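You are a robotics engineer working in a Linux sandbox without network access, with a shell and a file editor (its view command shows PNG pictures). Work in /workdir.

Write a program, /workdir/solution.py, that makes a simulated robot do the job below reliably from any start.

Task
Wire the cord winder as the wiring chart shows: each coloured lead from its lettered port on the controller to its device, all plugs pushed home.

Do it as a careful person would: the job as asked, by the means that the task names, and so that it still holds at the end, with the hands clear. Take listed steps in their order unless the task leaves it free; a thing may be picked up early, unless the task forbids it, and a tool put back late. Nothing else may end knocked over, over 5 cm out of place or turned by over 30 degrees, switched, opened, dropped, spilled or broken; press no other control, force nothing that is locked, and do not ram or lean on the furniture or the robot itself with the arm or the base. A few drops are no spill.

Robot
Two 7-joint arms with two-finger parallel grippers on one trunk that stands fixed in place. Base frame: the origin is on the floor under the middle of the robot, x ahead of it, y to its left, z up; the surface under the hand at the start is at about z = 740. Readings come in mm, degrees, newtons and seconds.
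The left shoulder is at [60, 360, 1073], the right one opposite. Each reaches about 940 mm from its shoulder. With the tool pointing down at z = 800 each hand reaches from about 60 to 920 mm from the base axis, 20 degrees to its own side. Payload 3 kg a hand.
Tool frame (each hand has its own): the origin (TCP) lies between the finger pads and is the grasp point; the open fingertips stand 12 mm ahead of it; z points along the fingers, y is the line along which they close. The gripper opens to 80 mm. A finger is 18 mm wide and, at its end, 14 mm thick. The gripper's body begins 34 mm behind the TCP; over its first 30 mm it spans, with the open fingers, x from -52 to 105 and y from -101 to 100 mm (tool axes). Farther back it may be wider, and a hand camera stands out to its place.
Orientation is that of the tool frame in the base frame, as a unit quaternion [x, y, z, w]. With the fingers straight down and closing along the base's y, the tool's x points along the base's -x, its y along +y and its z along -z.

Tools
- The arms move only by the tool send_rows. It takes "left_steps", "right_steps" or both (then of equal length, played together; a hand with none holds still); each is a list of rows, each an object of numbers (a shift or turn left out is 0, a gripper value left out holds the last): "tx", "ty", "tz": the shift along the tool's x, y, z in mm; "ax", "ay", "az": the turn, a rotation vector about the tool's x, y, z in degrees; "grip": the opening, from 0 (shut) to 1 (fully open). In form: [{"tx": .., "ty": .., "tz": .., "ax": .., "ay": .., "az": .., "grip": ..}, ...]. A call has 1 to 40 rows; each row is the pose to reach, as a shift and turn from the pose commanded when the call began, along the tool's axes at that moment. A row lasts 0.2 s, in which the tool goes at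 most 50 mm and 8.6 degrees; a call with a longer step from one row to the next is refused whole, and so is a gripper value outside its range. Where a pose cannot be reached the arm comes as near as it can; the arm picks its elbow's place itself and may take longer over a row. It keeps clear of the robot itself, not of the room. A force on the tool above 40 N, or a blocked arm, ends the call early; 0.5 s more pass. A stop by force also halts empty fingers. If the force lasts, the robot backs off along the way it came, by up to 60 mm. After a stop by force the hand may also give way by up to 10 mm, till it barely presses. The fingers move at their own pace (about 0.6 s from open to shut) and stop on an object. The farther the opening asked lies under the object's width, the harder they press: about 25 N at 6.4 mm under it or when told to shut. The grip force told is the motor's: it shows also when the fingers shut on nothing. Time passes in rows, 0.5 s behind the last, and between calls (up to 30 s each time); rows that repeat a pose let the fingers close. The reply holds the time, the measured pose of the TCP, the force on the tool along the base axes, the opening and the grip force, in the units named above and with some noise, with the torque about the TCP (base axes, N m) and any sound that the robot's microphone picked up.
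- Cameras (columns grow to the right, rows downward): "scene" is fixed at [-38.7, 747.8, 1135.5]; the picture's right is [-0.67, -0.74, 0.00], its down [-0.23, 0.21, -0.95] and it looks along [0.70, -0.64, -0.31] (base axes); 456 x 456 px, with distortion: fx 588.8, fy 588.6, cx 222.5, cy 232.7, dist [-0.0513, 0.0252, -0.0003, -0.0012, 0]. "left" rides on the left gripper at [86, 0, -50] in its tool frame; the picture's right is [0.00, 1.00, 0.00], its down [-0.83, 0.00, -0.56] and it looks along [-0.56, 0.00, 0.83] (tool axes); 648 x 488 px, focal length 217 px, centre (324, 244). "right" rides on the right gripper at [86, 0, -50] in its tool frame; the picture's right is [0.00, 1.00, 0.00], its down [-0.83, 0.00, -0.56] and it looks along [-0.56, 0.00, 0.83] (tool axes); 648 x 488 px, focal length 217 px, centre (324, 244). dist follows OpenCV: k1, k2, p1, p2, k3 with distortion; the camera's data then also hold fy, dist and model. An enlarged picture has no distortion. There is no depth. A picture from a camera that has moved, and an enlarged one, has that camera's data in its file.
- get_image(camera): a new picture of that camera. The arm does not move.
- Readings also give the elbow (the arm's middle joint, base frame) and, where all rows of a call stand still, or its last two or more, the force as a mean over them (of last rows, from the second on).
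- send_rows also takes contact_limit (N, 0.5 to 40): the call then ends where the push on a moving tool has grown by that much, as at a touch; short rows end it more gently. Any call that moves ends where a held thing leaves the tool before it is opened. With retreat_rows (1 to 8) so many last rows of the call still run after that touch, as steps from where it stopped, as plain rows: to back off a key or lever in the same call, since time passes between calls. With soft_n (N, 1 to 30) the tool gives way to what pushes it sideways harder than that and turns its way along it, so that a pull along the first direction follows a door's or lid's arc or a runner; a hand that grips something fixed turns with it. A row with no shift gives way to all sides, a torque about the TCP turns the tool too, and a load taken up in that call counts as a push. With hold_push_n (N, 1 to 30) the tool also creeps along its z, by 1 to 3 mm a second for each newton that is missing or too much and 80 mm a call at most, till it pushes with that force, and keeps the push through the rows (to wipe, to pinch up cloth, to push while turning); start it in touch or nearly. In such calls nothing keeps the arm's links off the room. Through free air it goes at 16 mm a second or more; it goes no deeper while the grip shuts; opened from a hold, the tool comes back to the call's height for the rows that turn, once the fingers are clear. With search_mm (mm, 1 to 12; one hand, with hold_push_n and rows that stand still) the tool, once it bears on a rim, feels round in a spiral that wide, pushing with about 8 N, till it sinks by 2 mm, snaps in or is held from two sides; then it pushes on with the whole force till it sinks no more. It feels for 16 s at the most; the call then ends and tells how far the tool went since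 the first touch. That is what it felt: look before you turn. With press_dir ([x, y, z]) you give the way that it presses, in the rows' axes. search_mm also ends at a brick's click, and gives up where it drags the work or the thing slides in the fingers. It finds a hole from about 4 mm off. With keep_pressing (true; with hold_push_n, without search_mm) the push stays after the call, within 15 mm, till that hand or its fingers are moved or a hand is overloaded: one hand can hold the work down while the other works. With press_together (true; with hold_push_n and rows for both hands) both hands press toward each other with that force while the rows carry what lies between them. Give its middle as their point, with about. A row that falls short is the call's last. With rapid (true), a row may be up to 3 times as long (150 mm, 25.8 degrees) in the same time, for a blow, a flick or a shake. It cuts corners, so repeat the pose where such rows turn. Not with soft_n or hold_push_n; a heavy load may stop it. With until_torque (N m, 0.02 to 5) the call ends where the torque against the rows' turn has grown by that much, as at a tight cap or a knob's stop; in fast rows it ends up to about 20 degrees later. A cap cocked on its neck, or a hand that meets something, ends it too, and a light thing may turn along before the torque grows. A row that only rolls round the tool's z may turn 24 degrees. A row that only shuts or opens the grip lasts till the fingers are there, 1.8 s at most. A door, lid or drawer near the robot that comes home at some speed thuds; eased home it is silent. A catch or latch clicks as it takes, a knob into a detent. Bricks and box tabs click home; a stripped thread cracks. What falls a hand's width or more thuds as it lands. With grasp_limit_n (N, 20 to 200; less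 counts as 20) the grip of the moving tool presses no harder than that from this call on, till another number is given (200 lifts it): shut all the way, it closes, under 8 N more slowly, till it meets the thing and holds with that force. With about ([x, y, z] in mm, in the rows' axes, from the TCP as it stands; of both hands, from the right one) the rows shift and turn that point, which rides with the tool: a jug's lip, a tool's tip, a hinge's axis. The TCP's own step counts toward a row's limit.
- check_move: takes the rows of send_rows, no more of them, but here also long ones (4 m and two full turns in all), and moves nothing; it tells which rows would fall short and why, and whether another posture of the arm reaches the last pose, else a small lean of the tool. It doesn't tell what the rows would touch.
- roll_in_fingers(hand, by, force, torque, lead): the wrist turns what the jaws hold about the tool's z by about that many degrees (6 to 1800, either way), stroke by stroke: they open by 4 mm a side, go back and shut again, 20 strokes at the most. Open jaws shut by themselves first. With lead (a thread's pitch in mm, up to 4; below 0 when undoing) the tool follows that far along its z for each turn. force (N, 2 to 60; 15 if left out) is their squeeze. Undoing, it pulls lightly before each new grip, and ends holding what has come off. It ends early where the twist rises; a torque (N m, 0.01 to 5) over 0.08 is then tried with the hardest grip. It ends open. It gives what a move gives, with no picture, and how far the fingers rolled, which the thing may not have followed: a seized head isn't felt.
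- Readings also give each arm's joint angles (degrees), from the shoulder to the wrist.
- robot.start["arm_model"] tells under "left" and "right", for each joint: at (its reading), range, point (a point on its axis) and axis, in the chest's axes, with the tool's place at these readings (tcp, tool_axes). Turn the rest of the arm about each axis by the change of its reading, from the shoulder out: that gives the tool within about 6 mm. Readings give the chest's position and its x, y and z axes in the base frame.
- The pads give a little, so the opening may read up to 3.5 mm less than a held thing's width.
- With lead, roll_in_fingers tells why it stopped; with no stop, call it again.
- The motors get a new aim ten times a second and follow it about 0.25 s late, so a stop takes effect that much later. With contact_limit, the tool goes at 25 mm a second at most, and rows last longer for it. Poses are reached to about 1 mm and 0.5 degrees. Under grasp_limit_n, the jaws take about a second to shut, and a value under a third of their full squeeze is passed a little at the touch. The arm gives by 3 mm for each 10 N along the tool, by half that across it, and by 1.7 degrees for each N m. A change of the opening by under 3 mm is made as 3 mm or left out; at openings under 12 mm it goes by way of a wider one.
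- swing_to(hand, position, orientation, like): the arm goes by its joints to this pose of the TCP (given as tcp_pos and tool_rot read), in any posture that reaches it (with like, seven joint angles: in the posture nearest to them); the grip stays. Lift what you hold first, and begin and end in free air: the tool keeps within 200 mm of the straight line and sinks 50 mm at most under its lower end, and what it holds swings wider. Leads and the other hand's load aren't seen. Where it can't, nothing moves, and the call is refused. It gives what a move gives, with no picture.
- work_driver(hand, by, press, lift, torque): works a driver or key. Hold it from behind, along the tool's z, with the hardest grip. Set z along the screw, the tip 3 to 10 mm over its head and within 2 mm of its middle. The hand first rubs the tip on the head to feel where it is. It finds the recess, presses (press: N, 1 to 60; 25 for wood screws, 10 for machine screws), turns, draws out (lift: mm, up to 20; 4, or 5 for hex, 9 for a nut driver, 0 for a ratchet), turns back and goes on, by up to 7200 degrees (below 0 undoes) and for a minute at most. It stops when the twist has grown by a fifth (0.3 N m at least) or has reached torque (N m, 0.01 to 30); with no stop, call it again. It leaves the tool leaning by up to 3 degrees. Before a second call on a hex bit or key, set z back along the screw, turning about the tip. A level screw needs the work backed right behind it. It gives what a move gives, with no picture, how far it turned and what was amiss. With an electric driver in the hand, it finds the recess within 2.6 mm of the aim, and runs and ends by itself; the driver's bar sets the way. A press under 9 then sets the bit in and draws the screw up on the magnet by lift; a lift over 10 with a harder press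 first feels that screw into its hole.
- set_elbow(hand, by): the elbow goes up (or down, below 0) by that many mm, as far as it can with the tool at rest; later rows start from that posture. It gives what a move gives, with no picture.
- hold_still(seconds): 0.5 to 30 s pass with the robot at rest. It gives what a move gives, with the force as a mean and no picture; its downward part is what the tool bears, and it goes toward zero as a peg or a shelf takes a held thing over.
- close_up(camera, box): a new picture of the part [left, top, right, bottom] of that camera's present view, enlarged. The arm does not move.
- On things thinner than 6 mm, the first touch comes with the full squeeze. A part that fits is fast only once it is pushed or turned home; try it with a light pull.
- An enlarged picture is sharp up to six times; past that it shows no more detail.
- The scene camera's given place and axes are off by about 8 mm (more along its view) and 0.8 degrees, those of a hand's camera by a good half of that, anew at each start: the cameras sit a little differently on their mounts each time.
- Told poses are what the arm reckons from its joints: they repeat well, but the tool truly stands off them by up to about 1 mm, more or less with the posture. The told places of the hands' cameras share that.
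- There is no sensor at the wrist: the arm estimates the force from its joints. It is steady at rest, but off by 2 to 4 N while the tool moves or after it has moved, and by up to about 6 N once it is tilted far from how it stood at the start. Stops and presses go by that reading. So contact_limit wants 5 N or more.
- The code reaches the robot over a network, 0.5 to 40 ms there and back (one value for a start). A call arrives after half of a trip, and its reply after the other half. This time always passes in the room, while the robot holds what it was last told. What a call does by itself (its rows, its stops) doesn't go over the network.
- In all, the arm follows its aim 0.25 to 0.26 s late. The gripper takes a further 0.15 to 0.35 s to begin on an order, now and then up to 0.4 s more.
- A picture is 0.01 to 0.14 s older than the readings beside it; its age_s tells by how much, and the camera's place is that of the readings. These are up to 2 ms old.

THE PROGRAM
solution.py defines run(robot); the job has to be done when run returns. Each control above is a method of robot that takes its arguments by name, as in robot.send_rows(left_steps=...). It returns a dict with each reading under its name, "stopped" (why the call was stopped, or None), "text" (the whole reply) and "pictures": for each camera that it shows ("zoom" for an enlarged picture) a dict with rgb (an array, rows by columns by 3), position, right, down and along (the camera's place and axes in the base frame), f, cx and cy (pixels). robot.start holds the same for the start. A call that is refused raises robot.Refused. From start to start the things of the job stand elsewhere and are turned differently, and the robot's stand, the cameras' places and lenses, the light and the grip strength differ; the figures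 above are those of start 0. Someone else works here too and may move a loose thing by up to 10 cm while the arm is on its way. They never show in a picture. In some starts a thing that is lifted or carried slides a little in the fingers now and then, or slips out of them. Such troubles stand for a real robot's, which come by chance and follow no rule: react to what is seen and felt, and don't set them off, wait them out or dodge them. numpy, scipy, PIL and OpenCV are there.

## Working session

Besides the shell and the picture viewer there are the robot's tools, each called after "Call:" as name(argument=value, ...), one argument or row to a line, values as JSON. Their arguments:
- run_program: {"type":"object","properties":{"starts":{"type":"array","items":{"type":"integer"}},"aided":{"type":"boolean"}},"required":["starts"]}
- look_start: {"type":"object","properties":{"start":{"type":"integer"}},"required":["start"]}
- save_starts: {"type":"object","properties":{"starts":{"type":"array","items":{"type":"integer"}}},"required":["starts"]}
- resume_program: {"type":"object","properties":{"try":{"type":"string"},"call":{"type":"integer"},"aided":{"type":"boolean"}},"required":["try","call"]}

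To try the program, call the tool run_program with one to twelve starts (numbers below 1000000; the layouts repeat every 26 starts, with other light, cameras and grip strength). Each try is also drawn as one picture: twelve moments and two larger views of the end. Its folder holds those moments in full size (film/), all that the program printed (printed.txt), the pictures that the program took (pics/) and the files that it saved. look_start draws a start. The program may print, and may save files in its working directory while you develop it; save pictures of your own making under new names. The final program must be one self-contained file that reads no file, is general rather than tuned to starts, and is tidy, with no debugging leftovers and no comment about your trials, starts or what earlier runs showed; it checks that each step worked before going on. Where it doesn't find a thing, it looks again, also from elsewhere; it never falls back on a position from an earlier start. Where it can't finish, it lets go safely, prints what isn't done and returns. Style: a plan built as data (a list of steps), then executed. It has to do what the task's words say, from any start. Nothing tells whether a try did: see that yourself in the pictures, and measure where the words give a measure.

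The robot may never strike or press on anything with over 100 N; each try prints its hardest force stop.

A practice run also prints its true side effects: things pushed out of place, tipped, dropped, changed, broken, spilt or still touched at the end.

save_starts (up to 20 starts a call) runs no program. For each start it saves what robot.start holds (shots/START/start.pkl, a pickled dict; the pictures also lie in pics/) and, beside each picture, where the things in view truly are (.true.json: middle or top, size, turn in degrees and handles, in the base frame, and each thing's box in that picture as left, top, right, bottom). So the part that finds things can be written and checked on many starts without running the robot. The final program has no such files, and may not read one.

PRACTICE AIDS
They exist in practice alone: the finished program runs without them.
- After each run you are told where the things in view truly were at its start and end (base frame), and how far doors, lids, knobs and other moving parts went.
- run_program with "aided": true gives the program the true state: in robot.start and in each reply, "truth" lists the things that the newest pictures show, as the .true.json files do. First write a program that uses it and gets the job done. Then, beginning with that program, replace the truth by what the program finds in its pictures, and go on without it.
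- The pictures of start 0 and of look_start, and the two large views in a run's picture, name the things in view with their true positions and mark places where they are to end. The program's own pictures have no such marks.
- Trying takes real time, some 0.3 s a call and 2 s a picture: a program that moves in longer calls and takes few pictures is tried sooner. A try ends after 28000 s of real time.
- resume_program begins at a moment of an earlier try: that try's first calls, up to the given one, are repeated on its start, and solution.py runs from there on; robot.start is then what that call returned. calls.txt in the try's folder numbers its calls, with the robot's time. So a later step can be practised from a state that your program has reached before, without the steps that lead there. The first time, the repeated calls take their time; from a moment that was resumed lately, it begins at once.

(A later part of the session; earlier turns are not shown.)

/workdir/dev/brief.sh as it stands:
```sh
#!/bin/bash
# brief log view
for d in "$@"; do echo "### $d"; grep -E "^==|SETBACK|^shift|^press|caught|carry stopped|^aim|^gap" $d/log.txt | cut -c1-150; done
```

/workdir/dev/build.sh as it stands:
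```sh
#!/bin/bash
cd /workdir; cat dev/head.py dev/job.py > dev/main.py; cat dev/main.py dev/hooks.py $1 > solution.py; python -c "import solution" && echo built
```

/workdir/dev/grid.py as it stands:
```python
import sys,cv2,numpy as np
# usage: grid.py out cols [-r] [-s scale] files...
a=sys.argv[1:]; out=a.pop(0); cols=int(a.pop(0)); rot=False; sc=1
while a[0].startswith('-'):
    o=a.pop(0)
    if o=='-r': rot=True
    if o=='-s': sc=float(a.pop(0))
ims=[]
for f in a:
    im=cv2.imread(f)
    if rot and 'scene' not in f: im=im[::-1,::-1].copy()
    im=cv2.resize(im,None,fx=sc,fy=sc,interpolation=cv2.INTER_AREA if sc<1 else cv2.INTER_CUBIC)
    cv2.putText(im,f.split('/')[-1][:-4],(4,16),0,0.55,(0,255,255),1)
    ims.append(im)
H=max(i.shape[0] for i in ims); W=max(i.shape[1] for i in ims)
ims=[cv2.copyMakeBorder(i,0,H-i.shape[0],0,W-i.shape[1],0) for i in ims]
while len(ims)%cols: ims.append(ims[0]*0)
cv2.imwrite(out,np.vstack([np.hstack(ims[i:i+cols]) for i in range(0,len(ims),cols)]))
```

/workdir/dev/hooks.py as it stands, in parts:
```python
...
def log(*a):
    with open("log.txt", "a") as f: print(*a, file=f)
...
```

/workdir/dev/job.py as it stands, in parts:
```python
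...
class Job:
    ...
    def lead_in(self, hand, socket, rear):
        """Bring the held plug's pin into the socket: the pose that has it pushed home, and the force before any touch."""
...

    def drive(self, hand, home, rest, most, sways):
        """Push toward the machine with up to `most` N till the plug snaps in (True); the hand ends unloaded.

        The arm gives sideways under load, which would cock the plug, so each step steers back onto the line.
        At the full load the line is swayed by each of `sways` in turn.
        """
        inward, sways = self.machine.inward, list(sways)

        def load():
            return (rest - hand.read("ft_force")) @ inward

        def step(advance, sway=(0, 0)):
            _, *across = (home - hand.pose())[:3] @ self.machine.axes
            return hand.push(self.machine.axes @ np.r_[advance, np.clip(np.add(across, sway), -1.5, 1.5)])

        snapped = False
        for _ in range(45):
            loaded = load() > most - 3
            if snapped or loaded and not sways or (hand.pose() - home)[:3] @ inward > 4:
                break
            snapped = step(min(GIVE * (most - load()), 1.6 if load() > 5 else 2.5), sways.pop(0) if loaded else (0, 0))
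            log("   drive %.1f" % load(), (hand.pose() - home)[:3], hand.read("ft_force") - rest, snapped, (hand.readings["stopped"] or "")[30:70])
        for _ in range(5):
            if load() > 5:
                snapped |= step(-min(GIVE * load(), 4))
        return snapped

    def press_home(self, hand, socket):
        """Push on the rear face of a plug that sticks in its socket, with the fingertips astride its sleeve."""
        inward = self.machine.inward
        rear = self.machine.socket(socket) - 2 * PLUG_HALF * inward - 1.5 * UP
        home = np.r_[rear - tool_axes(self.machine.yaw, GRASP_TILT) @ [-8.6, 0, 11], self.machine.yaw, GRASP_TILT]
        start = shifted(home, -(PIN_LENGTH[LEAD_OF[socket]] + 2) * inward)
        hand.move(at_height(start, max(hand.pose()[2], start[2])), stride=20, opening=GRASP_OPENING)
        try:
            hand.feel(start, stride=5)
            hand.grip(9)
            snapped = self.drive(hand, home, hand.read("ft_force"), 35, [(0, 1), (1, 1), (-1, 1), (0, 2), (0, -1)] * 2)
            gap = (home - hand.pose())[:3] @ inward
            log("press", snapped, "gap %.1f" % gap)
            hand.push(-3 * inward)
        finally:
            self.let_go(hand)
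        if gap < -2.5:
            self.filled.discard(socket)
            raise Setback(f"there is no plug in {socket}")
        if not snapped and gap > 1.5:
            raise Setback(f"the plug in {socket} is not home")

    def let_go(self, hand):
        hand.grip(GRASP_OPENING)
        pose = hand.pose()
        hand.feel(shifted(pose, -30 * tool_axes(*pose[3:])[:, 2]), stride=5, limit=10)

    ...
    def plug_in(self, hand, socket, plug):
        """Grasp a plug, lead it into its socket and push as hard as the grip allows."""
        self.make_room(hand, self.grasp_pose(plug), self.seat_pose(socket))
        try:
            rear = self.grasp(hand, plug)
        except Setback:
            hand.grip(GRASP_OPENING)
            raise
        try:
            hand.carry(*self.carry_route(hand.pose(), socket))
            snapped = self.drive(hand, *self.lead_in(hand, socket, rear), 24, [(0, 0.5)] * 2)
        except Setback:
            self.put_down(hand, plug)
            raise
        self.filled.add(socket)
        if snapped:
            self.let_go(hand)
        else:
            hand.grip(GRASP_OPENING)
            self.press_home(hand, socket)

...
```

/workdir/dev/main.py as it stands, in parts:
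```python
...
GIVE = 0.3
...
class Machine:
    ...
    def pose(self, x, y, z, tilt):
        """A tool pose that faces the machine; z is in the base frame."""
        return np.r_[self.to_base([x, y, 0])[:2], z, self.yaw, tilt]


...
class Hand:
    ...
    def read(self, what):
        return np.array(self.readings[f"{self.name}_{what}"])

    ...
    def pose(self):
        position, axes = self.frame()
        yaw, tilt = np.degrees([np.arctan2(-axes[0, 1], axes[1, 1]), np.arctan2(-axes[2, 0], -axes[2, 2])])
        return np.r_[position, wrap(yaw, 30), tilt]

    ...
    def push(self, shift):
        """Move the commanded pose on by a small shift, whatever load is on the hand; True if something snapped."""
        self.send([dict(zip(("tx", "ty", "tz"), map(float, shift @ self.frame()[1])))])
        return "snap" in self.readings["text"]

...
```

```bash
cd /workdir; python - <<'EOF'
import re
s=open('dev/job.py').read()
old=s[s.index('    def drive(self'):s.index('    def press_home(self')]
new='''    def drive(self, hand, home, rest, most, sways):
        """Push toward the machine with up to `most` N: whether the plug snapped in, and how far short of home it ended.

        The arm gives sideways under load, which would cock the plug, so each step steers back onto the line.
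        At the full load the line is swayed by each of `sways` in turn.  The hand ends unloaded.
        """
        inward, sways = self.machine.inward, list(sways)

        def load():
            return (rest - hand.read("ft_force")) @ inward

        def gap():
            return (home - hand.pose())[:3] @ inward

        def step(advance, sway=(0, 0)):
            _, *across = (home - hand.pose())[:3] @ self.machine.axes
            return hand.push(self.machine.axes @ np.r_[advance, np.clip(np.add(across, sway), -1.5, 1.5)])

        snapped = False
        for _ in range(45):
            loaded = load() > most - 3
            if loaded and (snapped or not sways) or gap() < (-1.5 if snapped else -4):
                break
            snapped |= step(min(GIVE * (most - load()), 1.6 if load() > 5 else 2.5), sways.pop(0) if loaded else (0, 0))
            log("   drive %.1f" % load(), (hand.pose() - home)[:3], hand.read("ft_force") - rest, snapped, (hand.readings["stopped"] or "")[30:70])
        short = gap()
        for _ in range(5):
            if load() > 5:
                snapped |= step(-min(GIVE * load(), 4))
        return snapped, short

'''
s=s.replace(old,new)
s=s.replace('''            snapped = self.drive(hand, home, hand.read("ft_force"), 35, [(0, 1), (1, 1), (-1, 1), (0, 2), (0, -1)] * 2)
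            gap = (home - hand.pose())[:3] @ inward
''','''            sways = [(0, 1), (1, 1), (-1, 1), (0, 2), (0, -1)] * 2
            snapped, gap = self.drive(hand, home, hand.read("ft_force"), 35, sways)
''')
s=s.replace('''            snapped = self.drive(hand, *self.lead_in(hand, socket, rear), 24, [(0, 0.5)] * 2)
''','''            snapped, gap = self.drive(hand, *self.lead_in(hand, socket, rear), 24, [(0, 0.5)] * 2)
            log("pushed", snapped, "gap %.1f" % gap)
''')
s=s.replace('''        if snapped:
            self.let_go(hand)
''','''        if snapped and gap < 1.2:
            self.let_go(hand)
''')
open('dev/job.py','w').write(s)
EOF
sed -i 's/|^press|/|^press|^pushed|/' dev/brief.sh; dev/build.sh; python dev/grid.py dev/g.png 3 -s 0.6 runs/018_start0/aim*_D.jpg; ls runs/018_start0/aim*
```

```text
built
runs/018_start0/aim03_A.jpg
runs/018_start0/aim03_A.pkl
runs/018_start0/aim06_C.jpg
runs/018_start0/aim06_C.pkl
runs/018_start0/aim08_B.jpg
runs/018_start0/aim08_B.pkl
runs/018_start0/aim10_D.jpg
runs/018_start0/aim10_D.pkl
runs/018_start0/aim11_D.jpg
runs/018_start0/aim11_D.pkl
runs/018_start0/aim12_D.jpg
runs/018_start0/aim12_D.pkl
runs/018_start0/aim14_D.jpg
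runs/018_start0/aim14_D.pkl
runs/018_start0/aim17_lamp.jpg
runs/018_start0/aim17_lamp.pkl
runs/018_start0/aim19_sensor.jpg
runs/018_start0/aim19_sensor.pkl
runs/018_start0/aim21_counter.jpg
runs/018_start0/aim21_counter.pkl
runs/018_start0/aim24_motor.jpg
runs/018_start0/aim24_motor.pkl
```

View /workdir/dev/g.png

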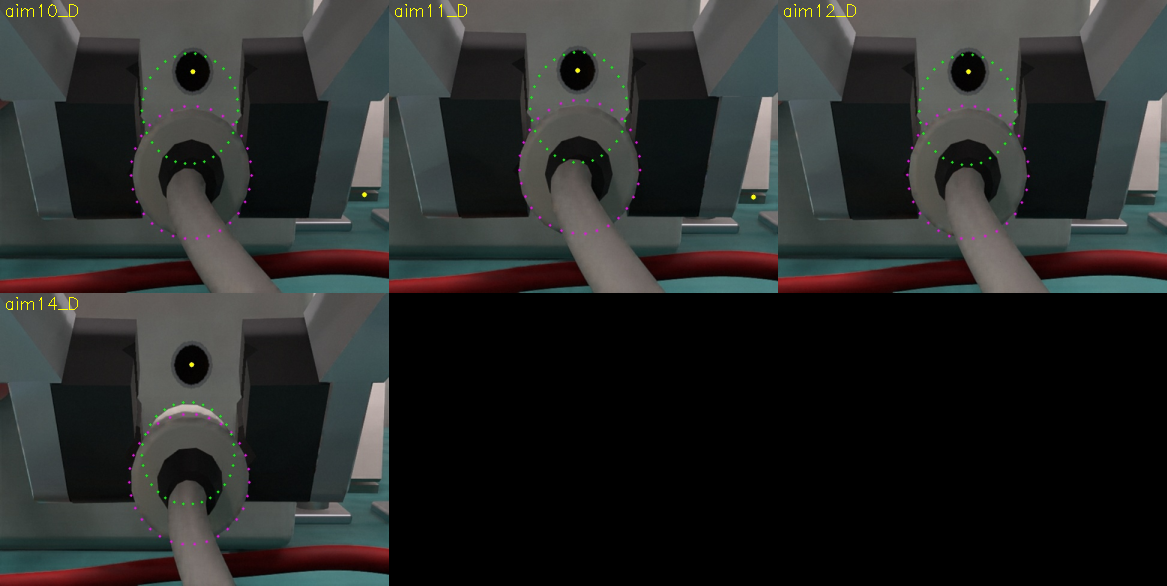

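Call:
run_program(
  starts=[4,5,6,7,8,9,10,11],
  aided=true,
)

```text
start 4: the program ran to its end; ended at 613 s after 410 calls; force stops 0; side effects: none; picture: runs/019_start4/film.png
truly, at the start (base frame, mm): red lead middle [727.0, -113.0, 743.0]; red plug middle [706.0, 164.0, 747.0], turned 5.0 degrees; red plug middle [748.0, -390.0, 747.0], turned -176.0 degrees; blue lead middle [654.0, -128.0, 744.0]; blue plug middle [667.0, 158.0, 747.0], turned -3.0 degrees; blue plug middle [638.0, -416.0, 747.0], turned 177.0 degrees; yellow lead middle [672.0, -42.0, 743.0]; yellow plug middle [676.0, 235.0, 747.0], turned 179.0 degrees; yellow plug middle [662.0, -319.0, 747.0], turned -1.0 degrees; white lead middle [590.0, -28.0, 743.0]; white plug middle [581.0, 260.0, 747.0], turned 3.0 degrees; white plug middle [599.0, -316.0, 747.0], turned 177.0 degrees
truly, at the end (base frame, mm): red lead middle [678.0, -190.0, 760.0]; red plug middle [771.0, -83.0, 780.0], turned -98.0 degrees; red plug middle [772.0, -380.0, 780.0], turned -89.0 degrees; blue lead middle [645.0, -108.0, 760.0]; blue plug middle [782.0, -37.0, 780.0], turned -87.0 degrees; blue plug middle [782.0, -245.0, 780.0], turned -90.0 degrees; yellow lead middle [669.0, 65.0, 763.0]; yellow plug middle [772.0, 240.0, 780.0], turned 94.0 degrees; yellow plug middle [772.0, 9.0, 780.0], turned 93.0 degrees; white lead middle [639.0, -11.0, 758.0]; white plug middle [782.0, 120.0, 780.0], turned -87.0 degrees; white plug middle [782.0, -129.0, 780.0], turned 109.0 degrees; red bobbin middle [677.0, -679.0, 766.0], turned -90.0 degrees; red bobbin middle [757.0, -679.0, 766.0], turned -90.0 degrees; gold bobbin middle [677.0, -747.0, 766.0], turned -90.0 degrees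; white bobbin middle [757.0, -747.0, 766.0], turned -90.0 degrees
All eight plugs are home.

start 5: the program ran to its end; ended at 672 s after 442 calls; force stops 0; side effects: none; picture: runs/019_start5/film.png
truly, at the start (base frame, mm): red lead middle [727.0, -51.0, 743.0]; red plug middle [751.0, 226.0, 747.0], turned -5.0 degrees; red plug middle [701.0, -327.0, 747.0], turned 174.0 degrees; blue lead middle [604.0, -31.0, 743.0]; blue plug middle [631.0, 255.0, 747.0], turned -3.0 degrees; blue plug middle [575.0, -318.0, 747.0], turned -3.0 degrees; yellow lead middle [720.0, 122.0, 743.0]; yellow plug middle [744.0, 399.0, 747.0], turned 3.0 degrees; yellow plug middle [698.0, -155.0, 747.0], turned -3.0 degrees; white lead middle [582.0, 127.0, 743.0]; white plug middle [584.0, 415.0, 747.0], turned 1.0 degrees; white plug middle [580.0, -161.0, 747.0], turned 174.0 degrees
truly, at the end (base frame, mm): red lead middle [683.0, -88.0, 760.0]; red plug middle [770.0, 17.0, 781.0], turned -103.0 degrees; red plug middle [772.0, -280.0, 780.0], turned -89.0 degrees; blue lead middle [654.0, -23.0, 757.0]; blue plug middle [782.0, 63.0, 780.0], turned -89.0 degrees; blue plug middle [782.0, -145.0, 780.0], turned 90.0 degrees; yellow lead middle [686.0, 158.0, 759.0]; yellow plug middle [772.0, 340.0, 780.0], turned -90.0 degrees; yellow plug middle [772.0, 109.0, 780.0], turned -93.0 degrees; white lead middle [637.0, 94.0, 757.0]; white plug middle [782.0, 220.0, 780.0], turned -90.0 degrees; white plug middle [782.0, -29.0, 780.0], turned -91.0 degrees; red bobbin middle [677.0, -579.0, 766.0], turned -90.0 degrees; red bobbin middle [757.0, -579.0, 766.0], turned -90.0 degrees; wiring chart middle [1031.0, 135.0, 873.0], turned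 -75.0 degrees; gold bobbin middle [677.0, -647.0, 766.0], turned -90.0 degrees
All eight plugs are home.

start 6: the program ran to its end; ended at 635 s after 441 calls; force stops 0; side effects: none; picture: runs/019_start6/film.png
truly, at the start (base frame, mm): red lead middle [747.0, -91.0, 743.0]; red plug middle [752.0, 187.0, 747.0], turned -1.0 degrees; red plug middle [741.0, -369.0, 747.0], turned 178.0 degrees; blue lead middle [621.0, -70.0, 743.0]; blue plug middle [578.0, 214.0, 747.0], turned 10.0 degrees; blue plug middle [662.0, -355.0, 747.0], turned 11.0 degrees; yellow lead middle [734.0, 126.0, 743.0]; yellow plug middle [781.0, 400.0, 747.0], turned -2.0 degrees; yellow plug middle [688.0, -148.0, 747.0], turned -8.0 degrees; white lead middle [620.0, 75.0, 744.0]; white plug middle [627.0, 362.0, 747.0], turned 0.0 degrees; white plug middle [615.0, -211.0, 747.0], turned -172.0 degrees
truly, at the end (base frame, mm): red lead middle [690.0, -131.0, 759.0]; red plug middle [772.0, -33.0, 780.0], turned -92.0 degrees; red plug middle [772.0, -330.0, 780.0], turned -86.0 degrees; blue lead middle [653.0, -68.0, 758.0]; blue plug middle [782.0, 13.0, 780.0], turned -92.0 degrees; blue plug middle [782.0, -195.0, 780.0], turned 90.0 degrees; yellow lead middle [666.0, 137.0, 757.0]; yellow plug middle [771.0, 290.0, 781.0], turned -92.0 degrees; yellow plug middle [772.0, 59.0, 780.0], turned -93.0 degrees; white lead middle [639.0, 48.0, 757.0]; white plug middle [782.0, 170.0, 780.0], turned -89.0 degrees; white plug middle [782.0, -79.0, 780.0], turned -92.0 degrees; red bobbin middle [677.0, -629.0, 766.0], turned -90.0 degrees; red bobbin middle [757.0, -629.0, 766.0], turned -90.0 degrees; wiring chart middle [1036.0, 119.0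, 873.0], turned -84.0 degrees
All eight plugs are home.

start 7: the program ran to its end; ended at 699 s after 512 calls; force stops 0; side effects: none; picture: runs/019_start7/film.png
truly, at the start (base frame, mm): red lead middle [684.0, 13.0, 745.0]; red plug middle [729.0, 273.0, 747.0], turned -19.0 degrees; red plug middle [681.0, -257.0, 747.0], turned 172.0 degrees; blue lead middle [626.0, 29.0, 743.0]; blue plug middle [631.0, 317.0, 747.0], turned 0.0 degrees; blue plug middle [618.0, -259.0, 747.0], turned 1.0 degrees; yellow lead middle [706.0, 179.0, 743.0]; yellow plug middle [732.0, 453.0, 747.0], turned 174.0 degrees; yellow plug middle [683.0, -95.0, 747.0], turned -5.0 degrees; white lead middle [603.0, 159.0, 743.0]; white plug middle [596.0, 447.0, 747.0], turned 2.0 degrees; white plug middle [565.0, -122.0, 747.0], turned 155.0 degrees
truly, at the end (base frame, mm): red lead middle [661.0, -44.0, 757.0]; red plug middle [772.0, 67.0, 780.0], turned -88.0 degrees; red plug middle [771.0, -229.0, 780.0], turned -92.0 degrees; blue lead middle [639.0, 22.0, 757.0]; blue plug middle [782.0, 113.0, 780.0], turned -88.0 degrees; blue plug middle [782.0, -95.0, 780.0], turned -90.0 degrees; yellow lead middle [666.0, 223.0, 759.0]; yellow plug middle [772.0, 390.0, 780.0], turned -90.0 degrees; yellow plug middle [772.0, 159.0, 780.0], turned 92.0 degrees; white lead middle [641.0, 139.0, 756.0]; white plug middle [782.0, 270.0, 780.0], turned -90.0 degrees; white plug middle [782.0, 21.0, 780.0], turned -96.0 degrees; red bobbin middle [677.0, -529.0, 766.0], turned -90.0 degrees; red bobbin middle [757.0, -529.0, 766.0], turned -90.0 degrees; wiring chart middle [1013.0, 40.0, 873.0], turned -97.0 degrees; white bobbin middle [757.0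, -597.0, 766.0], turned -90.0 degrees
All eight plugs are home.

start 8: the program ran to its end; ended at 631 s after 398 calls; force stops 0; side effects: none; picture: runs/019_start8/film.png
truly, at the start (base frame, mm): red lead middle [598.0, -121.0, 743.0]; red plug middle [602.0, 157.0, 747.0], turned 0.0 degrees; red plug middle [594.0, -398.0, 747.0], turned 179.0 degrees; blue lead middle [556.0, -115.0, 743.0]; blue plug middle [566.0, 173.0, 747.0], turned 0.0 degrees; blue plug middle [545.0, -403.0, 747.0], turned 0.0 degrees; yellow lead middle [650.0, -98.0, 743.0]; yellow plug middle [642.0, 180.0, 747.0], turned -179.0 degrees; yellow plug middle [661.0, -375.0, 747.0], turned 3.0 degrees; white lead middle [480.0, -94.0, 743.0]; white plug middle [473.0, 194.0, 747.0], turned 2.0 degrees; white plug middle [486.0, -382.0, 747.0], turned 176.0 degrees
truly, at the end (base frame, mm): red lead middle [591.0, -172.0, 760.0]; red plug middle [672.0, -83.0, 780.0], turned -90.0 degrees; red plug middle [672.0, -380.0, 780.0], turned -90.0 degrees; blue lead middle [564.0, -124.0, 759.0]; blue plug middle [682.0, -37.0, 780.0], turned 104.0 degrees; blue plug middle [682.0, -245.0, 780.0], turned 90.0 degrees; yellow lead middle [584.0, 60.0, 758.0]; yellow plug middle [672.0, 240.0, 780.0], turned 90.0 degrees; yellow plug middle [672.0, 9.0, 780.0], turned -100.0 degrees; white lead middle [548.0, -30.0, 757.0]; white plug middle [682.0, 120.0, 780.0], turned -88.0 degrees; white plug middle [682.0, -129.0, 780.0], turned -102.0 degrees; red bobbin middle [577.0, -679.0, 766.0], turned -90.0 degrees; red bobbin middle [657.0, -679.0, 766.0], turned -90.0 degrees; white bobbin middle [657.0, -747.0, 766.0], turned -90.0 degrees
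All eight plugs are home.

start 9: the program ran to its end; ended at 852 s after 650 calls; force stops 3, the hardest at 42 N; side effects: none; picture: runs/019_start9/film.png
truly, at the start (base frame, mm): red lead middle [633.0, -77.0, 744.0]; red plug middle [658.0, 199.0, 747.0], turned -4.0 degrees; red plug middle [593.0, -353.0, 747.0], turned 171.0 degrees; blue lead middle [628.0, -132.0, 743.0]; blue plug middle [605.0, 153.0, 747.0], turned -1.0 degrees; blue plug middle [657.0, -418.0, 747.0], turned 10.0 degrees; yellow lead middle [573.0, 22.0, 744.0]; yellow plug middle [586.0, 293.0, 747.0], turned 1.0 degrees; yellow plug middle [457.0, -203.0, 749.0], turned 146.0 degrees; white lead middle [521.0, 73.0, 743.0]; white plug middle [547.0, 360.0, 747.0], turned -5.0 degrees; white plug middle [492.0, -213.0, 747.0], turned 174.0 degrees
truly, at the end (base frame, mm): red lead middle [602.0, -123.0, 756.0]; red plug middle [671.0, -33.0, 781.0], turned -94.0 degrees; red plug middle [672.0, -330.0, 780.0], turned 90.0 degrees; blue lead middle [580.0, -112.0, 756.0]; blue plug middle [682.0, 13.0, 780.0], turned -91.0 degrees; blue plug middle [682.0, -195.0, 780.0], turned 90.0 degrees; yellow lead middle [600.0, 124.0, 760.0]; yellow plug middle [671.0, 290.0, 780.0], turned -87.0 degrees; yellow plug middle [671.0, 59.0, 780.0], turned -87.0 degrees; white lead middle [538.0, 46.0, 757.0]; white plug middle [682.0, 170.0, 780.0], turned -90.0 degrees; white plug middle [682.0, -79.0, 780.0], turned -100.0 degrees; red bobbin middle [577.0, -629.0, 766.0], turned -90.0 degrees; red bobbin middle [657.0, -629.0, 766.0], turned -90.0 degrees; wiring chart middle [940.0, 87.0, 873.0], turned -73.0 degrees; gold bobbin middle [577.0, -697.0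, 766.0], turned -90.0 degrees
feel_table - the left arm falls short
connect A - there is no room for the fingers at the yellow plug
connect A - the plug in A is not home
connect C - the plug in C is not home
All eight plugs are home.

start 10: the program ran to its end; ended at 1121 s after 954 calls; force stops 0; side effects: none; picture: runs/019_start10/film.png
truly, at the start (base frame, mm): red lead middle [608.0, -144.0, 743.0]; red plug middle [624.0, 125.0, 747.0], turned -29.0 degrees; red plug middle [596.0, -418.0, 747.0], turned 175.0 degrees; blue lead middle [545.0, -136.0, 743.0]; blue plug middle [566.0, 151.0, 747.0], turned -2.0 degrees; blue plug middle [523.0, -423.0, 747.0], turned -2.0 degrees; yellow lead middle [634.0, 82.0, 744.0]; yellow plug middle [693.0, 352.0, 747.0], turned 167.0 degrees; yellow plug middle [576.0, -187.0, 747.0], turned -5.0 degrees; white lead middle [491.0, -56.0, 743.0]; white plug middle [505.0, 231.0, 747.0], turned -2.0 degrees; white plug middle [476.0, -344.0, 747.0], turned 176.0 degrees
truly, at the end (base frame, mm): red lead middle [550.0, -209.0, 757.0]; red plug middle [671.0, -83.0, 780.0], turned -86.0 degrees; red plug middle [672.0, -380.0, 780.0], turned -91.0 degrees; blue lead middle [550.0, -140.0, 758.0]; blue plug middle [682.0, -37.0, 780.0], turned -93.0 degrees; blue plug middle [682.0, -245.0, 780.0], turned 90.0 degrees; yellow lead middle [592.0, 99.0, 755.0]; yellow plug middle [671.0, 239.0, 781.0], turned -92.0 degrees; yellow plug middle [671.0, 8.0, 779.0], turned 108.0 degrees; white lead middle [542.0, -18.0, 758.0]; white plug middle [682.0, 120.0, 780.0], turned -89.0 degrees; white plug middle [682.0, -129.0, 780.0], turned -103.0 degrees; red bobbin middle [577.0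, -679.0, 766.0], turned -90.0 degrees; red bobbin middle [657.0, -679.0, 766.0], turned -90.0 degrees; new cork brake disc middle [567.0, 630.0, 745.0], turned -90.0 degrees; white bobbin middle [657.0, -747.0, 766.0], turned -90.0 degrees
connect sensor - the plug in sensor is not home
connect sensor - the plug in sensor is not home
connect sensor - the plug in sensor is not home
connect sensor - the plug in sensor is not home
connect lamp - the plug slipped or its cable is caught
connect lamp - the plug in lamp is not home
connect lamp - the plug in lamp is not home
connect lamp - the plug in lamp is not home
inspect - the plug in lamp is not home
inspect - the plug in lamp is not home
inspect - the plug in lamp is not home
inspect - the plug in lamp is not home
Not done: no plug is home in lamp, sensor

start 11: the program ran to its end; ended at 696 s after 476 calls; force stops 0; side effects: none; picture: runs/019_start11/film.png
truly, at the start (base frame, mm): red lead middle [746.0, 101.0, 743.0]; red plug middle [759.0, 379.0, 747.0], turned -2.0 degrees; red plug middle [732.0, -176.0, 747.0], turned 177.0 degrees; blue lead middle [688.0, 17.0, 744.0]; blue plug middle [665.0, 300.0, 747.0], turned 176.0 degrees; blue plug middle [720.0, -265.0, 747.0], turned 5.0 degrees; yellow lead middle [705.0, 201.0, 743.0]; yellow plug middle [722.0, 477.0, 747.0], turned -4.0 degrees; yellow plug middle [681.0, -72.0, 747.0], turned -179.0 degrees; white lead middle [656.0, 121.0, 743.0]; white plug middle [632.0, 408.0, 747.0], turned 6.0 degrees; white plug middle [679.0, -166.0, 747.0], turned 101.0 degrees; red bobbin middle [677.0, -529.0, 766.0], turned -90.0 degrees; red bobbin middle [757.0, -529.0, 766.0], turned -90.0 degrees; gold bobbin middle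 [677.0, -597.0, 766.0], turned -90.0 degrees; white bobbin middle [757.0, -597.0, 766.0], turned -90.0 degrees
truly, at the end (base frame, mm): red lead middle [680.0, -32.0, 764.0]; red plug middle [772.0, 67.0, 780.0], turned 91.0 degrees; red plug middle [772.0, -230.0, 780.0], turned -90.0 degrees; blue lead middle [660.0, 16.0, 759.0]; blue plug middle [782.0, 113.0, 780.0], turned 90.0 degrees; blue plug middle [782.0, -95.0, 780.0], turned -90.0 degrees; yellow lead middle [677.0, 237.0, 761.0]; yellow plug middle [772.0, 390.0, 780.0], turned -90.0 degrees; yellow plug middle [772.0, 159.0, 780.0], turned -89.0 degrees; white lead middle [641.0, 135.0, 758.0]; white plug middle [782.0, 270.0, 780.0], turned -91.0 degrees; white plug middle [782.0, 21.0, 780.0], turned -91.0 degrees; red bobbin middle [677.0, -529.0, 766.0], turned -90.0 degrees; red bobbin middle [757.0, -529.0, 766.0], turned -90.0 degrees; wiring chart middle [1043.0, 165.0, 873.0], turned -73.0 degrees; gold bobbin middle [677.0, -597.0, 766.0], turned -90.0 degrees
All eight plugs are home.
```

```bash
cd /workdir; dev/brief.sh runs/019_start9 runs/019_start10 | cut -c1-130; grep -h "^pushed\|^press" runs/019_start{4,5,6,7,8,11}/log.txt | awk '{printf "%s %s %s; ", $1,$2,$4}'
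```

```text
### runs/019_start9
SETBACK feel_table the left arm falls short
== A yellow [ 458.5 -203.8  747.7] -145 0.99 1.6 None of 8 t 69.4 []
shift yellow [ 458.5 -203.8  747.7] -145 to [ 513.3 -283.7  747.7] -85 (90, 25)
SETBACK connect A there is no room for the fingers at the yellow plug
== A yellow [ 458.1 -203.   747.7] -145 0.99 1.6 left of 8 t 82.5 []
aim A rear [-2.8  0.2  1.8] pitch -4.75 clarity 0.85 0.52 holes [array([ 0. , -0.5, -0.7])]
pushed True gap 1.9
press False gap 1.7
SETBACK connect A the plug in A is not home
press False gap 0.8
== C red [660.  198.6 747.7] 86 0.98 1.5 None of 8 t 223.6 []
shift red [660.  198.6 747.7] 86 to [494.6 208.3 747.7] 86 (-90, 15)
== C red [497.  213.7 747.7] 108 0.98 1.4 left of 8 t 256.5 []
aim C rear [-1.5  0.2 -0.9] pitch 0.0 clarity 0.91 0.59 holes [array([-0. ,  0.1, -1.2])]
pushed True gap 1.9
press False gap 1.5
SETBACK connect C the plug in C is not home
press False gap 0.4
== B blue [606.1 143.9 747.7] 89 0.95 1.6 None of 7 t 389.7 []
shift blue [606.1 143.9 747.7] 89 to [488.7 143.8 747.7] 89 (-90, 15)
== B blue [487.2 154.2 747.7] 113 0.96 1.7 left of 6 t 419.3 []
aim B rear [-0.6  0.2  0.2] pitch -2.5 clarity 0.87 0.34 holes [array([-0. ,  0.1, -0.9])]
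pushed True gap 1.1
== D white [ 496.5 -204.   747.7] -95 0.91 0.8 right of 5 t 478.7 []
aim D rear [-2.1  0.1 -0.3] pitch -0.75 clarity 0.88 0.73 holes [array([-0. ,  0.1, -0.2])]
pushed True gap 1.6
press False gap 0.5
== sensor white [547.4 344.7 747.7] 84 0.9 1.0 left of 4 t 566.3 []
aim sensor rear [-0.9  0.3 -0.9] pitch 0.0 clarity 0.87 0.72 holes [array([ 0. , -0.3, -0.6])]
pushed True gap 1.1
== lamp yellow [617.8 287.1 747.7] 60 0.97 1.7 left of 3 t 621.1 []
aim lamp rear [-1.3  0.2 -1.1] pitch -0.5 clarity 0.91 0.66 holes [array([ 0. , -0.5, -0.9])]
pushed True gap 1.4
press False gap 1.0
== counter blue [ 667.2 -356.9  747.7] -83 0.97 1.7 None of 3 t 692.9 []
shift blue [ 667.2 -356.9  747.7] -83 to [ 567.4 -367.   747.7] -83 (90, 25)
== counter blue [ 568.1 -367.7  747.7] -81 0.97 1.7 right of 3 t 721.5 []
aim counter rear [-0.8  0.1 -0.8] pitch 0.0 clarity 0.88 0.43 holes [array([-0. ,  0.3, -0.4])]
pushed True gap 0.6
== motor red [ 612.6 -317.6  747.7] -91 0.99 1.6 None of 2 t 775.9 []
shift red [ 612.6 -317.6  747.7] -91 to [ 567.4 -317.6  747.7] -76 (90, 15)
== motor red [ 565.8 -318.4  747.7] -76 0.99 1.6 right of 2 t 802.3 []
aim motor rear [ 0.2  0.1 -0.7] pitch 0.5 clarity 0.90 0.57 holes [array([ 0. , -0. , -0.5])]
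pushed True gap 0.3
gap red -0.5 1.56
gap blue -0.5 1.54
gap white -0.5 1.58
gap red -0.5 1.39
gap blue -1.0 1.47
gap yellow -0.5 1.37
gap white -1.0 1.59
gap yellow 0.0 1.53
### runs/019_start10
== A yellow [ 576.6 -187.2  747.4] -96 0.89 1.1 right of 8 t 55.1 []
aim A rear [-0.5  0.  -0.5] pitch 0.5 clarity 0.90 0.65 holes [array([ 0. ,  0.3, -0.4])]
pushed True gap 1.4
press False gap 1.1
== C red [624.9 125.  747.4] 61 0.99 1.3 left of 7 t 134.9 []
shift red [624.9 125.  747.4] 61 to [567.9 205.2 747.4] 61 (-90, 15)
== C red [568.9 206.3 747.4] 63 0.99 1.5 left of 7 t 165.0 []
aim C rear [-0.5  0.2 -1. ] pitch -1.5 clarity 0.91 0.61 holes [array([ 0. ,  0.5, -0.4])]
pushed True gap 1.7
press False gap 1.3
== B blue [566.6 141.2 747.4] 86 0.97 1.5 left of 6 t 250.4 []
shift blue [566.6 141.2 747.4] 86 to [528.7 141.3 747.4] 86 (-90, 15)
== B blue [530.6 142.1 747.4] 87 0.97 1.6 left of 6 t 277.1 []
aim B rear [-1.1  0.2 -0.8] pitch 0.25 clarity 0.87 0.41 holes [array([ 0. ,  0.7, -0.4])]
pushed True gap 1.7
press False gap 1.3
== D white [ 478.4 -334.2  747.4] -93 0.94 0.8 right of 5 t 368.6 []
aim D rear [-1.   0.1 -0.8] pitch 0.5 clarity 0.79 0.73 holes [array([ 0. ,  0.3, -0.4])]
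pushed True gap 0.1
== sensor white [506.3 213.8 747.4] 89 0.94 1.0 left of 4 t 428.9 []
aim sensor rear [-2.6  0.1 -0.7] pitch 0.5 clarity 0.85 0.64 holes [array([ 0. ,  0.6, -0.3])]
pushed True gap 2.1
press False gap 1.9
SETBACK connect sensor the plug in sensor is not home
press False gap 1.8
SETBACK connect sensor the plug in sensor is not home
press False gap 1.8
SETBACK connect sensor the plug in sensor is not home
press False gap 1.8
SETBACK connect sensor the plug in sensor is not home
== lamp yellow [690.2 347.5 747.4] 85 0.93 1.7 None of 3 t 648.7 []
shift yellow [690.2 347.5 747.4] 85 to [569.4 357.9 747.4] 85 (-90, 25)
carry stopped [675.8 347.1 791.2  -6.7  25.2] [-2.2  2.5 -0.6] 0.0 stopped in row 4 (left hand): the held thing left the tool; the
SETBACK connect lamp the plug slipped or its cable is caught
== lamp yellow [690.9 346.5 747.4] 85 0.93 1.7 None of 3 t 670.1 []
shift yellow [690.9 346.5 747.4] 85 to [568.4 356.8 747.4] 85 (-90, 25)
== lamp yellow [575.5 361.5 747.4] 115 0.96 1.7 left of 3 t 700.4 []
aim lamp rear [ 2.   0.2 -1.7] pitch 0.5 clarity 0.90 0.67 holes [array([ 0. ,  0.8, -0.6])]
pushed True gap 1.6
press False gap 2.0
SETBACK connect lamp the plug in lamp is not home
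press False gap 2.0
SETBACK connect lamp the plug in lamp is not home
press False gap 2.1
SETBACK connect lamp the plug in lamp is not home
== counter blue [ 536.6 -408.5  747.4] -96 0.97 1.6 right of 2 t 849.5 []
aim counter rear [-1.1  0.1 -0.5] pitch 0.75 clarity 0.88 0.51 holes [array([ 0. ,  0.4, -0.4])]
pushed True gap 1.1
== motor red [ 593.2 -333.7  747.4] -77 0.99 1.4 right of 1 t 904.9 []
aim motor rear [-0.8  0.1 -0.3] pitch 0.25 clarity 0.90 0.62 holes [array([ 0. ,  0.5, -0.6])]
pushed True gap 0.8
gap red -1.5 1.33
gap blue -0.5 1.46
gap white 0.0 1.53
gap red 0.5 1.47
gap blue 0.0 1.53
gap yellow 1.0 1.51
press False gap 2.6
SETBACK inspect the plug in lamp is not home
gap red -1.5 1.35
gap blue -0.5 1.46
gap white 0.0 1.55
gap red 0.5 1.47
gap blue -0.5 1.55
gap yellow 1.0 1.52
press False gap 2.6
SETBACK inspect the plug in lamp is not home
gap red -1.5 1.35
gap blue -0.5 1.46
gap white 0.0 1.57
gap red 0.5 1.47
gap blue -0.5 1.56
gap yellow 1.0 1.49
press False gap 2.3
SETBACK inspect the plug in lamp is not home
gap red -1.5 1.36
gap blue -0.5 1.47
gap white 0.0 1.57
gap red 0.5 1.47
gap blue -1.0 1.56
gap yellow 0.5 1.54
press False gap 2.7
SETBACK inspect the plug in lamp is not home
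pushed True -0.0; pushed True -2.0; pushed True -0.3; pushed True 1.0; pushed True 1.6; press False 0.4; pushed True -0.0; pushed True 0.5; pushed True 0.6; pushed True 0.5; pushed True -4.1; pushed True -1.2; pushed True 1.1; pushed True 2.0; press False 0.6; pushed True 0.8; pushed True 0.8; pushed True 1.0; pushed True -0.1; pushed True 0.2; pushed True 2.4; press False 0.2; pushed True -0.0; pushed True -0.2; pushed True 1.4; press False 1.1; pushed True -1.6; pushed True -0.9; pushed True -1.6; pushed True -0.2; pushed True -1.3; pushed True 1.8; press False 0.8; pushed True 1.2; press False -0.0; pushed True 0.5; pushed False 12.3; press True 1.0; pushed True 1.2; press False 1.4; pushed True -0.9; pushed True 0.0; pushed True 0.0; pushed True 0.1; pushed True 0.8; pushed True 0.6; pushed True 0.6; pushed True 0.9; pushed True -0.4; pushed True 1.1; pushed True -0.9; pushed True 0.9; pushed True 1.6; press False 0.3; pushed True -0.1; pushed True -0.6; pushed True 1.4; press False 1.1; 
```

```bash
cd /workdir; python - <<'EOF'
import json,glob
f=sorted(glob.glob('shots/0/pics/*.true.json'))
print(f)
d=json.load(open(f[0])); print(json.dumps(d)[:900])
EOF
grep -E "^aim|drive|^enter|^press|^pushed|^gap" runs/019_start5/log.txt | cut -c1-110 | sed -n '8,24p;$p' ; grep "^gap" runs/019_start5/log.txt | tr '\n' ';'
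```

```text
['shots/0/pics/000_left.true.json', 'shots/0/pics/000_right.true.json', 'shots/0/pics/000_scene.true.json']
{"time_s": 0.0, "things": [{"name": "red lead", "centre": [635.0, 146.0, 743.0], "corners": [[663.0, -103.0, 748.0], [626.0, 401.0, 747.0], [626.0, 401.0, 747.0], [663.0, -103.0, 748.0]], "top_z": 749.0, "box": [161, 236, 402, 253]}, {"name": "red plug", "centre": [626.0, 424.0, 747.0], "size": [15.0, 15.0, 50.0], "yaw": 2.0, "tilt": 90, "foot_top_z": [739.0, 756.0], "box": [402, 236, 426, 244]}, {"name": "red plug", "centre": [673.0, -124.0, 748.0], "size": [15.0, 15.0, 50.0], "yaw": -144.0, "tilt": 89, "foot_top_z": [739.0, 757.0], "box": [145, 251, 163, 262]}, {"name": "blue lead", "centre": [548.0, 95.0, 743.0], "corners": [[544.0, -161.0, 747.0], [550.0, 349.0, 747.0], [550.0, 349.0, 747.0], [544.0, -161.0, 747.0]], "top_z": 747.0, "box": [104, 195, 383, 208]}, {"name": "blue plug", "centre": [550.0, 382.0, 747.0], "size": [15.0, 15.0, 70.0], "yaw": 1.0, "tilt": 90, "foot_top_z": [7
   drive 13.5 [-0.7  0.2 -0.3] [-13.5  -4.   -0.2] True 
   drive 19.1 [-0.7  0.2 -0.3] [-19.1  -5.9   0.9] True 
   drive 25.0 [-0.5  0.2 -0.5] [-25.   -8.    1.5] True 
pushed True gap 0.5
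aim C rear [-5.7  0.3  0.5] pitch -1.5 clarity 0.72 0.50 holes [array([ 0. ,  0.2, -0.5])]
enter depth -0.7 [-10.7   0.2   0.    0.   -0.1] [1.3 0.5 0.8] the force on the tool changed by as much
aim C rear [ 5.3 -0.7 -2.1] pitch -1.75 clarity 0.70 0.49 holes [array([ 0. ,  0.1, -0.6])]
enter depth 4.6 [-5.4  0.7  0.1  0.   0.2] [-1.2 -0.7  0.6] 
   drive 2.3 [-3.2 -0.7 -0.4] [-2.3 -0.4 -0.5] False 
   drive 5.7 [-1.4 -0.5 -0.6] [-5.7 -0.9 -0.9] False 
   drive 6.6 [-0.8 -0.4 -0.6] [-6.6 -1.  -1.5] False 
   drive 9.3 [-0.3 -0.3 -0.5] [-9.3 -2.1 -2.7] False 
   drive 11.1 [ 0.2 -0.3 -0.5] [-11.1  -3.3  -3.4] False 
   drive 13.6 [ 0.9 -0.3 -0.4] [-13.6  -2.5  -2.6] False 
   drive 16.3 [ 1.7 -0.2 -0.6] [-16.3  -2.8  -2.8] False 
   drive 15.8 [ 3.5 -0.3 -0.5] [-15.8  -3.9  -3.4] False 
   drive 15.9 [ 4.1 -0.3 -0.5] [-15.9  -3.5  -3.6] True 
gap yellow 0.0 1.49
gap red 0.0 1.56;gap blue -0.5 1.39;gap white -0.5 1.37;gap red 1.0 1.45;gap blue -1.0 1.49;gap yellow 0.0 1.51;gap white -0.5 1.6;gap yellow 0.0 1.49;
```

```bash
cd /workdir; grep -E "^aim|drive|^enter|^press|^pushed|^gap|^table|Machine" runs/019_start9/log.txt | cut -c1-150 | sed -n '1,40p'; head -5 runs/019_start9/log.txt | cut -c1-200;  grep -E "Machine|^table" runs/019_start*/log.txt | cut -c1-110
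```

```text
table 738.9316667971052 [np.float64(740.033885514702), np.float64(740.3452428104667)]
Machine(origin=array([687.5, 290. , 780.2]), yaw=np.float64(0.07913296760805795)) [(array([ 86.9,   1.1, -53.5]), array([-0.2, -0.8, -0.5])), (array([
aim A rear [-2.8  0.2  1.8] pitch -4.75 clarity 0.85 0.52 holes [array([ 0. , -0.5, -0.7])]
enter depth 1.9 [-8.1  0.1 -0.5  0.4 -0.2] [-7.2  1.6 -1.4] 
   drive 9.0 [-7.7 -0.  -0.5] [-9.   3.5  0. ] False 
   drive 9.9 [-6.8 -0.4 -0.6] [-9.9  3.1 -1.5] False 
   drive 14.3 [-6.4 -0.2 -0.4] [-14.3   3.2  -1.3] False 
   drive 14.6 [-4.8 -0.  -0.4] [-14.6   2.5  -1.4] False 
   drive 14.3 [-3.5 -0.2 -0.3] [-14.3   2.1  -3.8] True 
   drive 14.8 [-2.  -0.1 -0.4] [-14.8   3.   -3.4] True 
   drive 20.0 [-1.9 -0.1 -0.4] [-20.    4.6  -2.7] True 
   drive 21.6 [-1.9 -0.1 -0.4] [-21.6   3.8  -4.3] True 
pushed True gap 1.9
   drive 1.1 [-9.2  0.9 -0. ] [-1.1  0.1 -0.3] False 
   drive 0.9 [-7.2 -0.7 -0.2] [-0.9 -1.  -0.2] False 
   drive 0.5 [-4.8 -0.  -0.1] [-0.5 -3.9 -0.6] False 
   drive 0.7 [-2.1  0.1 -0.3] [-0.7 -3.1 -0.8] False 
   drive 4.9 [-1.9 -0.  -0.3] [-4.9 -2.9 -2.1] False 
   drive 13.3 [-1.7 -0.1 -0.3] [-13.3   0.9  -0.7] False 
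   drive 15.5 [-1.6 -0.  -0.3] [-15.5   0.6  -0.3] False 
   drive 21.4 [-1.8  0.1 -0.3] [-21.4   1.6   0.4] False 
   drive 25.1 [-1.8 -0.  -0.2] [-25.1   2.7  -0.6] False 
   drive 29.2 [-1.7 -0.  -0.2] [-29.2   4.4   0.4] False 
   drive 35.2 [-1.6 -0.  -0.2] [-35.2   5.7   1.4] False 
   drive 34.6 [-1.6 -0.  -0.1] [-34.6   5.   -1. ] False 
   drive 32.1 [-1.6 -0.  -0.1] [-32.1   2.7  -3.4] False 
   drive 35.5 [-1.6 -0.  -0.1] [-35.5   6.1  -4.6] False 
   drive 34.8 [-1.6 -0.  -0. ] [-34.8   5.6  -8.2] False 
   drive 35.2 [-1.6 -0.  -0. ] [-35.2   5.8  -6.4] False 
   drive 34.6 [-1.6 -0.  -0. ] [-34.6   5.4  -8.4] False 
   drive 33.5 [-1.6 -0.   0.1] [-33.5   2.4 -11.1] False 
   drive 35.4 [-1.6 -0.   0.2] [-35.4   4.  -12.2] False 
   drive 35.1 [-1.6 -0.3  0.4] [-35.1   3.6 -13.5] False 
   drive 35.3 [-1.7 -0.4  0.6] [-35.3   3.9 -12.1] False 
press False gap 1.7
   drive -0.0 [-9.5  0.3 -0. ] [ 0.   0.6 -1.2] False 
   drive 0.2 [-6.8 -0.   0.4] [-0.2  1.6 -0.3] False 
   drive 0.4 [-4.7  0.4  0.5] [-0.4  1.6 -0.4] False 
   drive 0.1 [-2.5 -0.5 -0.7] [-0.1  0.   0.8] False 
   drive 5.6 [-2.1 -0.3 -0.8] [-5.6 -0.5 -0.7] False 
SETBACK feel_table the left arm falls short
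table 738.9316667971052 [np.float64(740.033885514702), np.float64(740.3452428104667)]
Machine(origin=array([687.5, 290. , 780.2]), yaw=np.float64(0.07913296760805795)) [(array([ 86.9,   1.1, -53.5]), array([-0.2, -0.8, -0.5])), (array([ 83. ,   2.4, -50. ]), array([ 0.1, -0.4, -0.3]))]
   unreachable [ 464.3 -199.8  759.3 -145.4   25. ] right hand would fall short: row 4, 5 (row 4: joint 2, 7 at its end (1 is at the shoulder); short by 57.0 mm and 1.0 degrees; another posture of the
   unreachable [ 464.3 -199.8  759.3 -145.4   25. ] left hand would fall short: row 4, 5, 6, 7 (row 4: the arm would meet the other arm; short by 66.0 mm and 0.0 degrees; another posture of the arm re
runs/019_start10/log.txt:table 739.0084263240744 [np.float64(739.9452840655172), np.float64(739.8510201954853)
runs/019_start10/log.txt:Machine(origin=array([689. , 239.1, 779.9]), yaw=np.float64(-0.17858170348967062)) [(
runs/019_start11/log.txt:table 739.4691561442514 [np.float64(739.9510151796579), np.float64(739.8510164336142)
runs/019_start11/log.txt:Machine(origin=array([787.4, 390.2, 779.9]), yaw=np.float64(0.05080832329011682)) [(a
runs/019_start4/log.txt:table 738.2781473211209 [np.float64(739.9640393607909), np.float64(740.158131922419)]
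runs/019_start4/log.txt:Machine(origin=array([787.4, 239.7, 780.1]), yaw=np.float64(0.0023561830470033023)) [(
runs/019_start5/log.txt:table 738.9110551718554 [np.float64(739.851020568196), np.float64(739.4510081645811)]
runs/019_start5/log.txt:Machine(origin=array([787.7, 339.6, 779.6]), yaw=np.float64(-0.07597490894056214)) [(a
runs/019_start6/log.txt:table 740.4570860713416 [np.float64(740.3581151616079), np.float64(740.2395466991128)]
runs/019_start6/log.txt:Machine(origin=array([788.1, 289.2, 780.3]), yaw=np.float64(-0.20396780514176704)) [(a
runs/019_start7/log.txt:table 738.5423640665837 [np.float64(739.8452493851368), np.float64(740.6452584524984)]
runs/019_start7/log.txt:Machine(origin=array([787. , 390.6, 780.2]), yaw=np.float64(0.08471420917194641)) [(ar
runs/019_start8/log.txt:table 739.5408467557196 [np.float64(740.151041377291), np.float64(740.3452552734085)]
runs/019_start8/log.txt:Machine(origin=array([688.2, 240. , 780.2]), yaw=np.float64(-0.06468059416875546)) [(a
runs/019_start9/log.txt:table 738.9316667971052 [np.float64(740.033885514702), np.float64(740.3452428104667)]
runs/019_start9/log.txt:Machine(origin=array([687.5, 290. , 780.2]), yaw=np.float64(0.07913296760805795)) [(ar
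```

```bash
cd /workdir; python dev/grid.py dev/g.png 2 -s 0.8 runs/019_start5/aim*_C.jpg; grep -n "" runs/019_start5/log.txt | grep -B8 -m1 "aim C" | cut -c1-170
```

```text
22:== C red [751.  225.3 747.2] 85 0.98 1.1 None of 7 t 139.3 []
23:shift red [751.  225.3 747.2] 85 to [671.5 225.4 747.2] 70 (-90, 15)
24:down left red seen [750.7 226.  747.2] 84 0.99 1.7 crowded True touched False [-0.2 -0.7  0.2  0.2 -0.2]
25:pinch width 29.2
26:== C red [672.2 225.  747.2] 73 0.98 1.3 left of 8 t 167.7 []
27:   cables beside 0.000 at ends 0.000
28:down left red seen [672.4 225.9 747.2] 73 0.74 1.1 crowded False touched False [ 0.3  0.8  0.2 -0.1 -0.3]
29:grasp width 13.6 38.9
30:aim C rear [-5.7  0.3  0.5] pitch -1.5 clarity 0.72 0.50 holes [array([ 0. ,  0.2, -0.5])]
```

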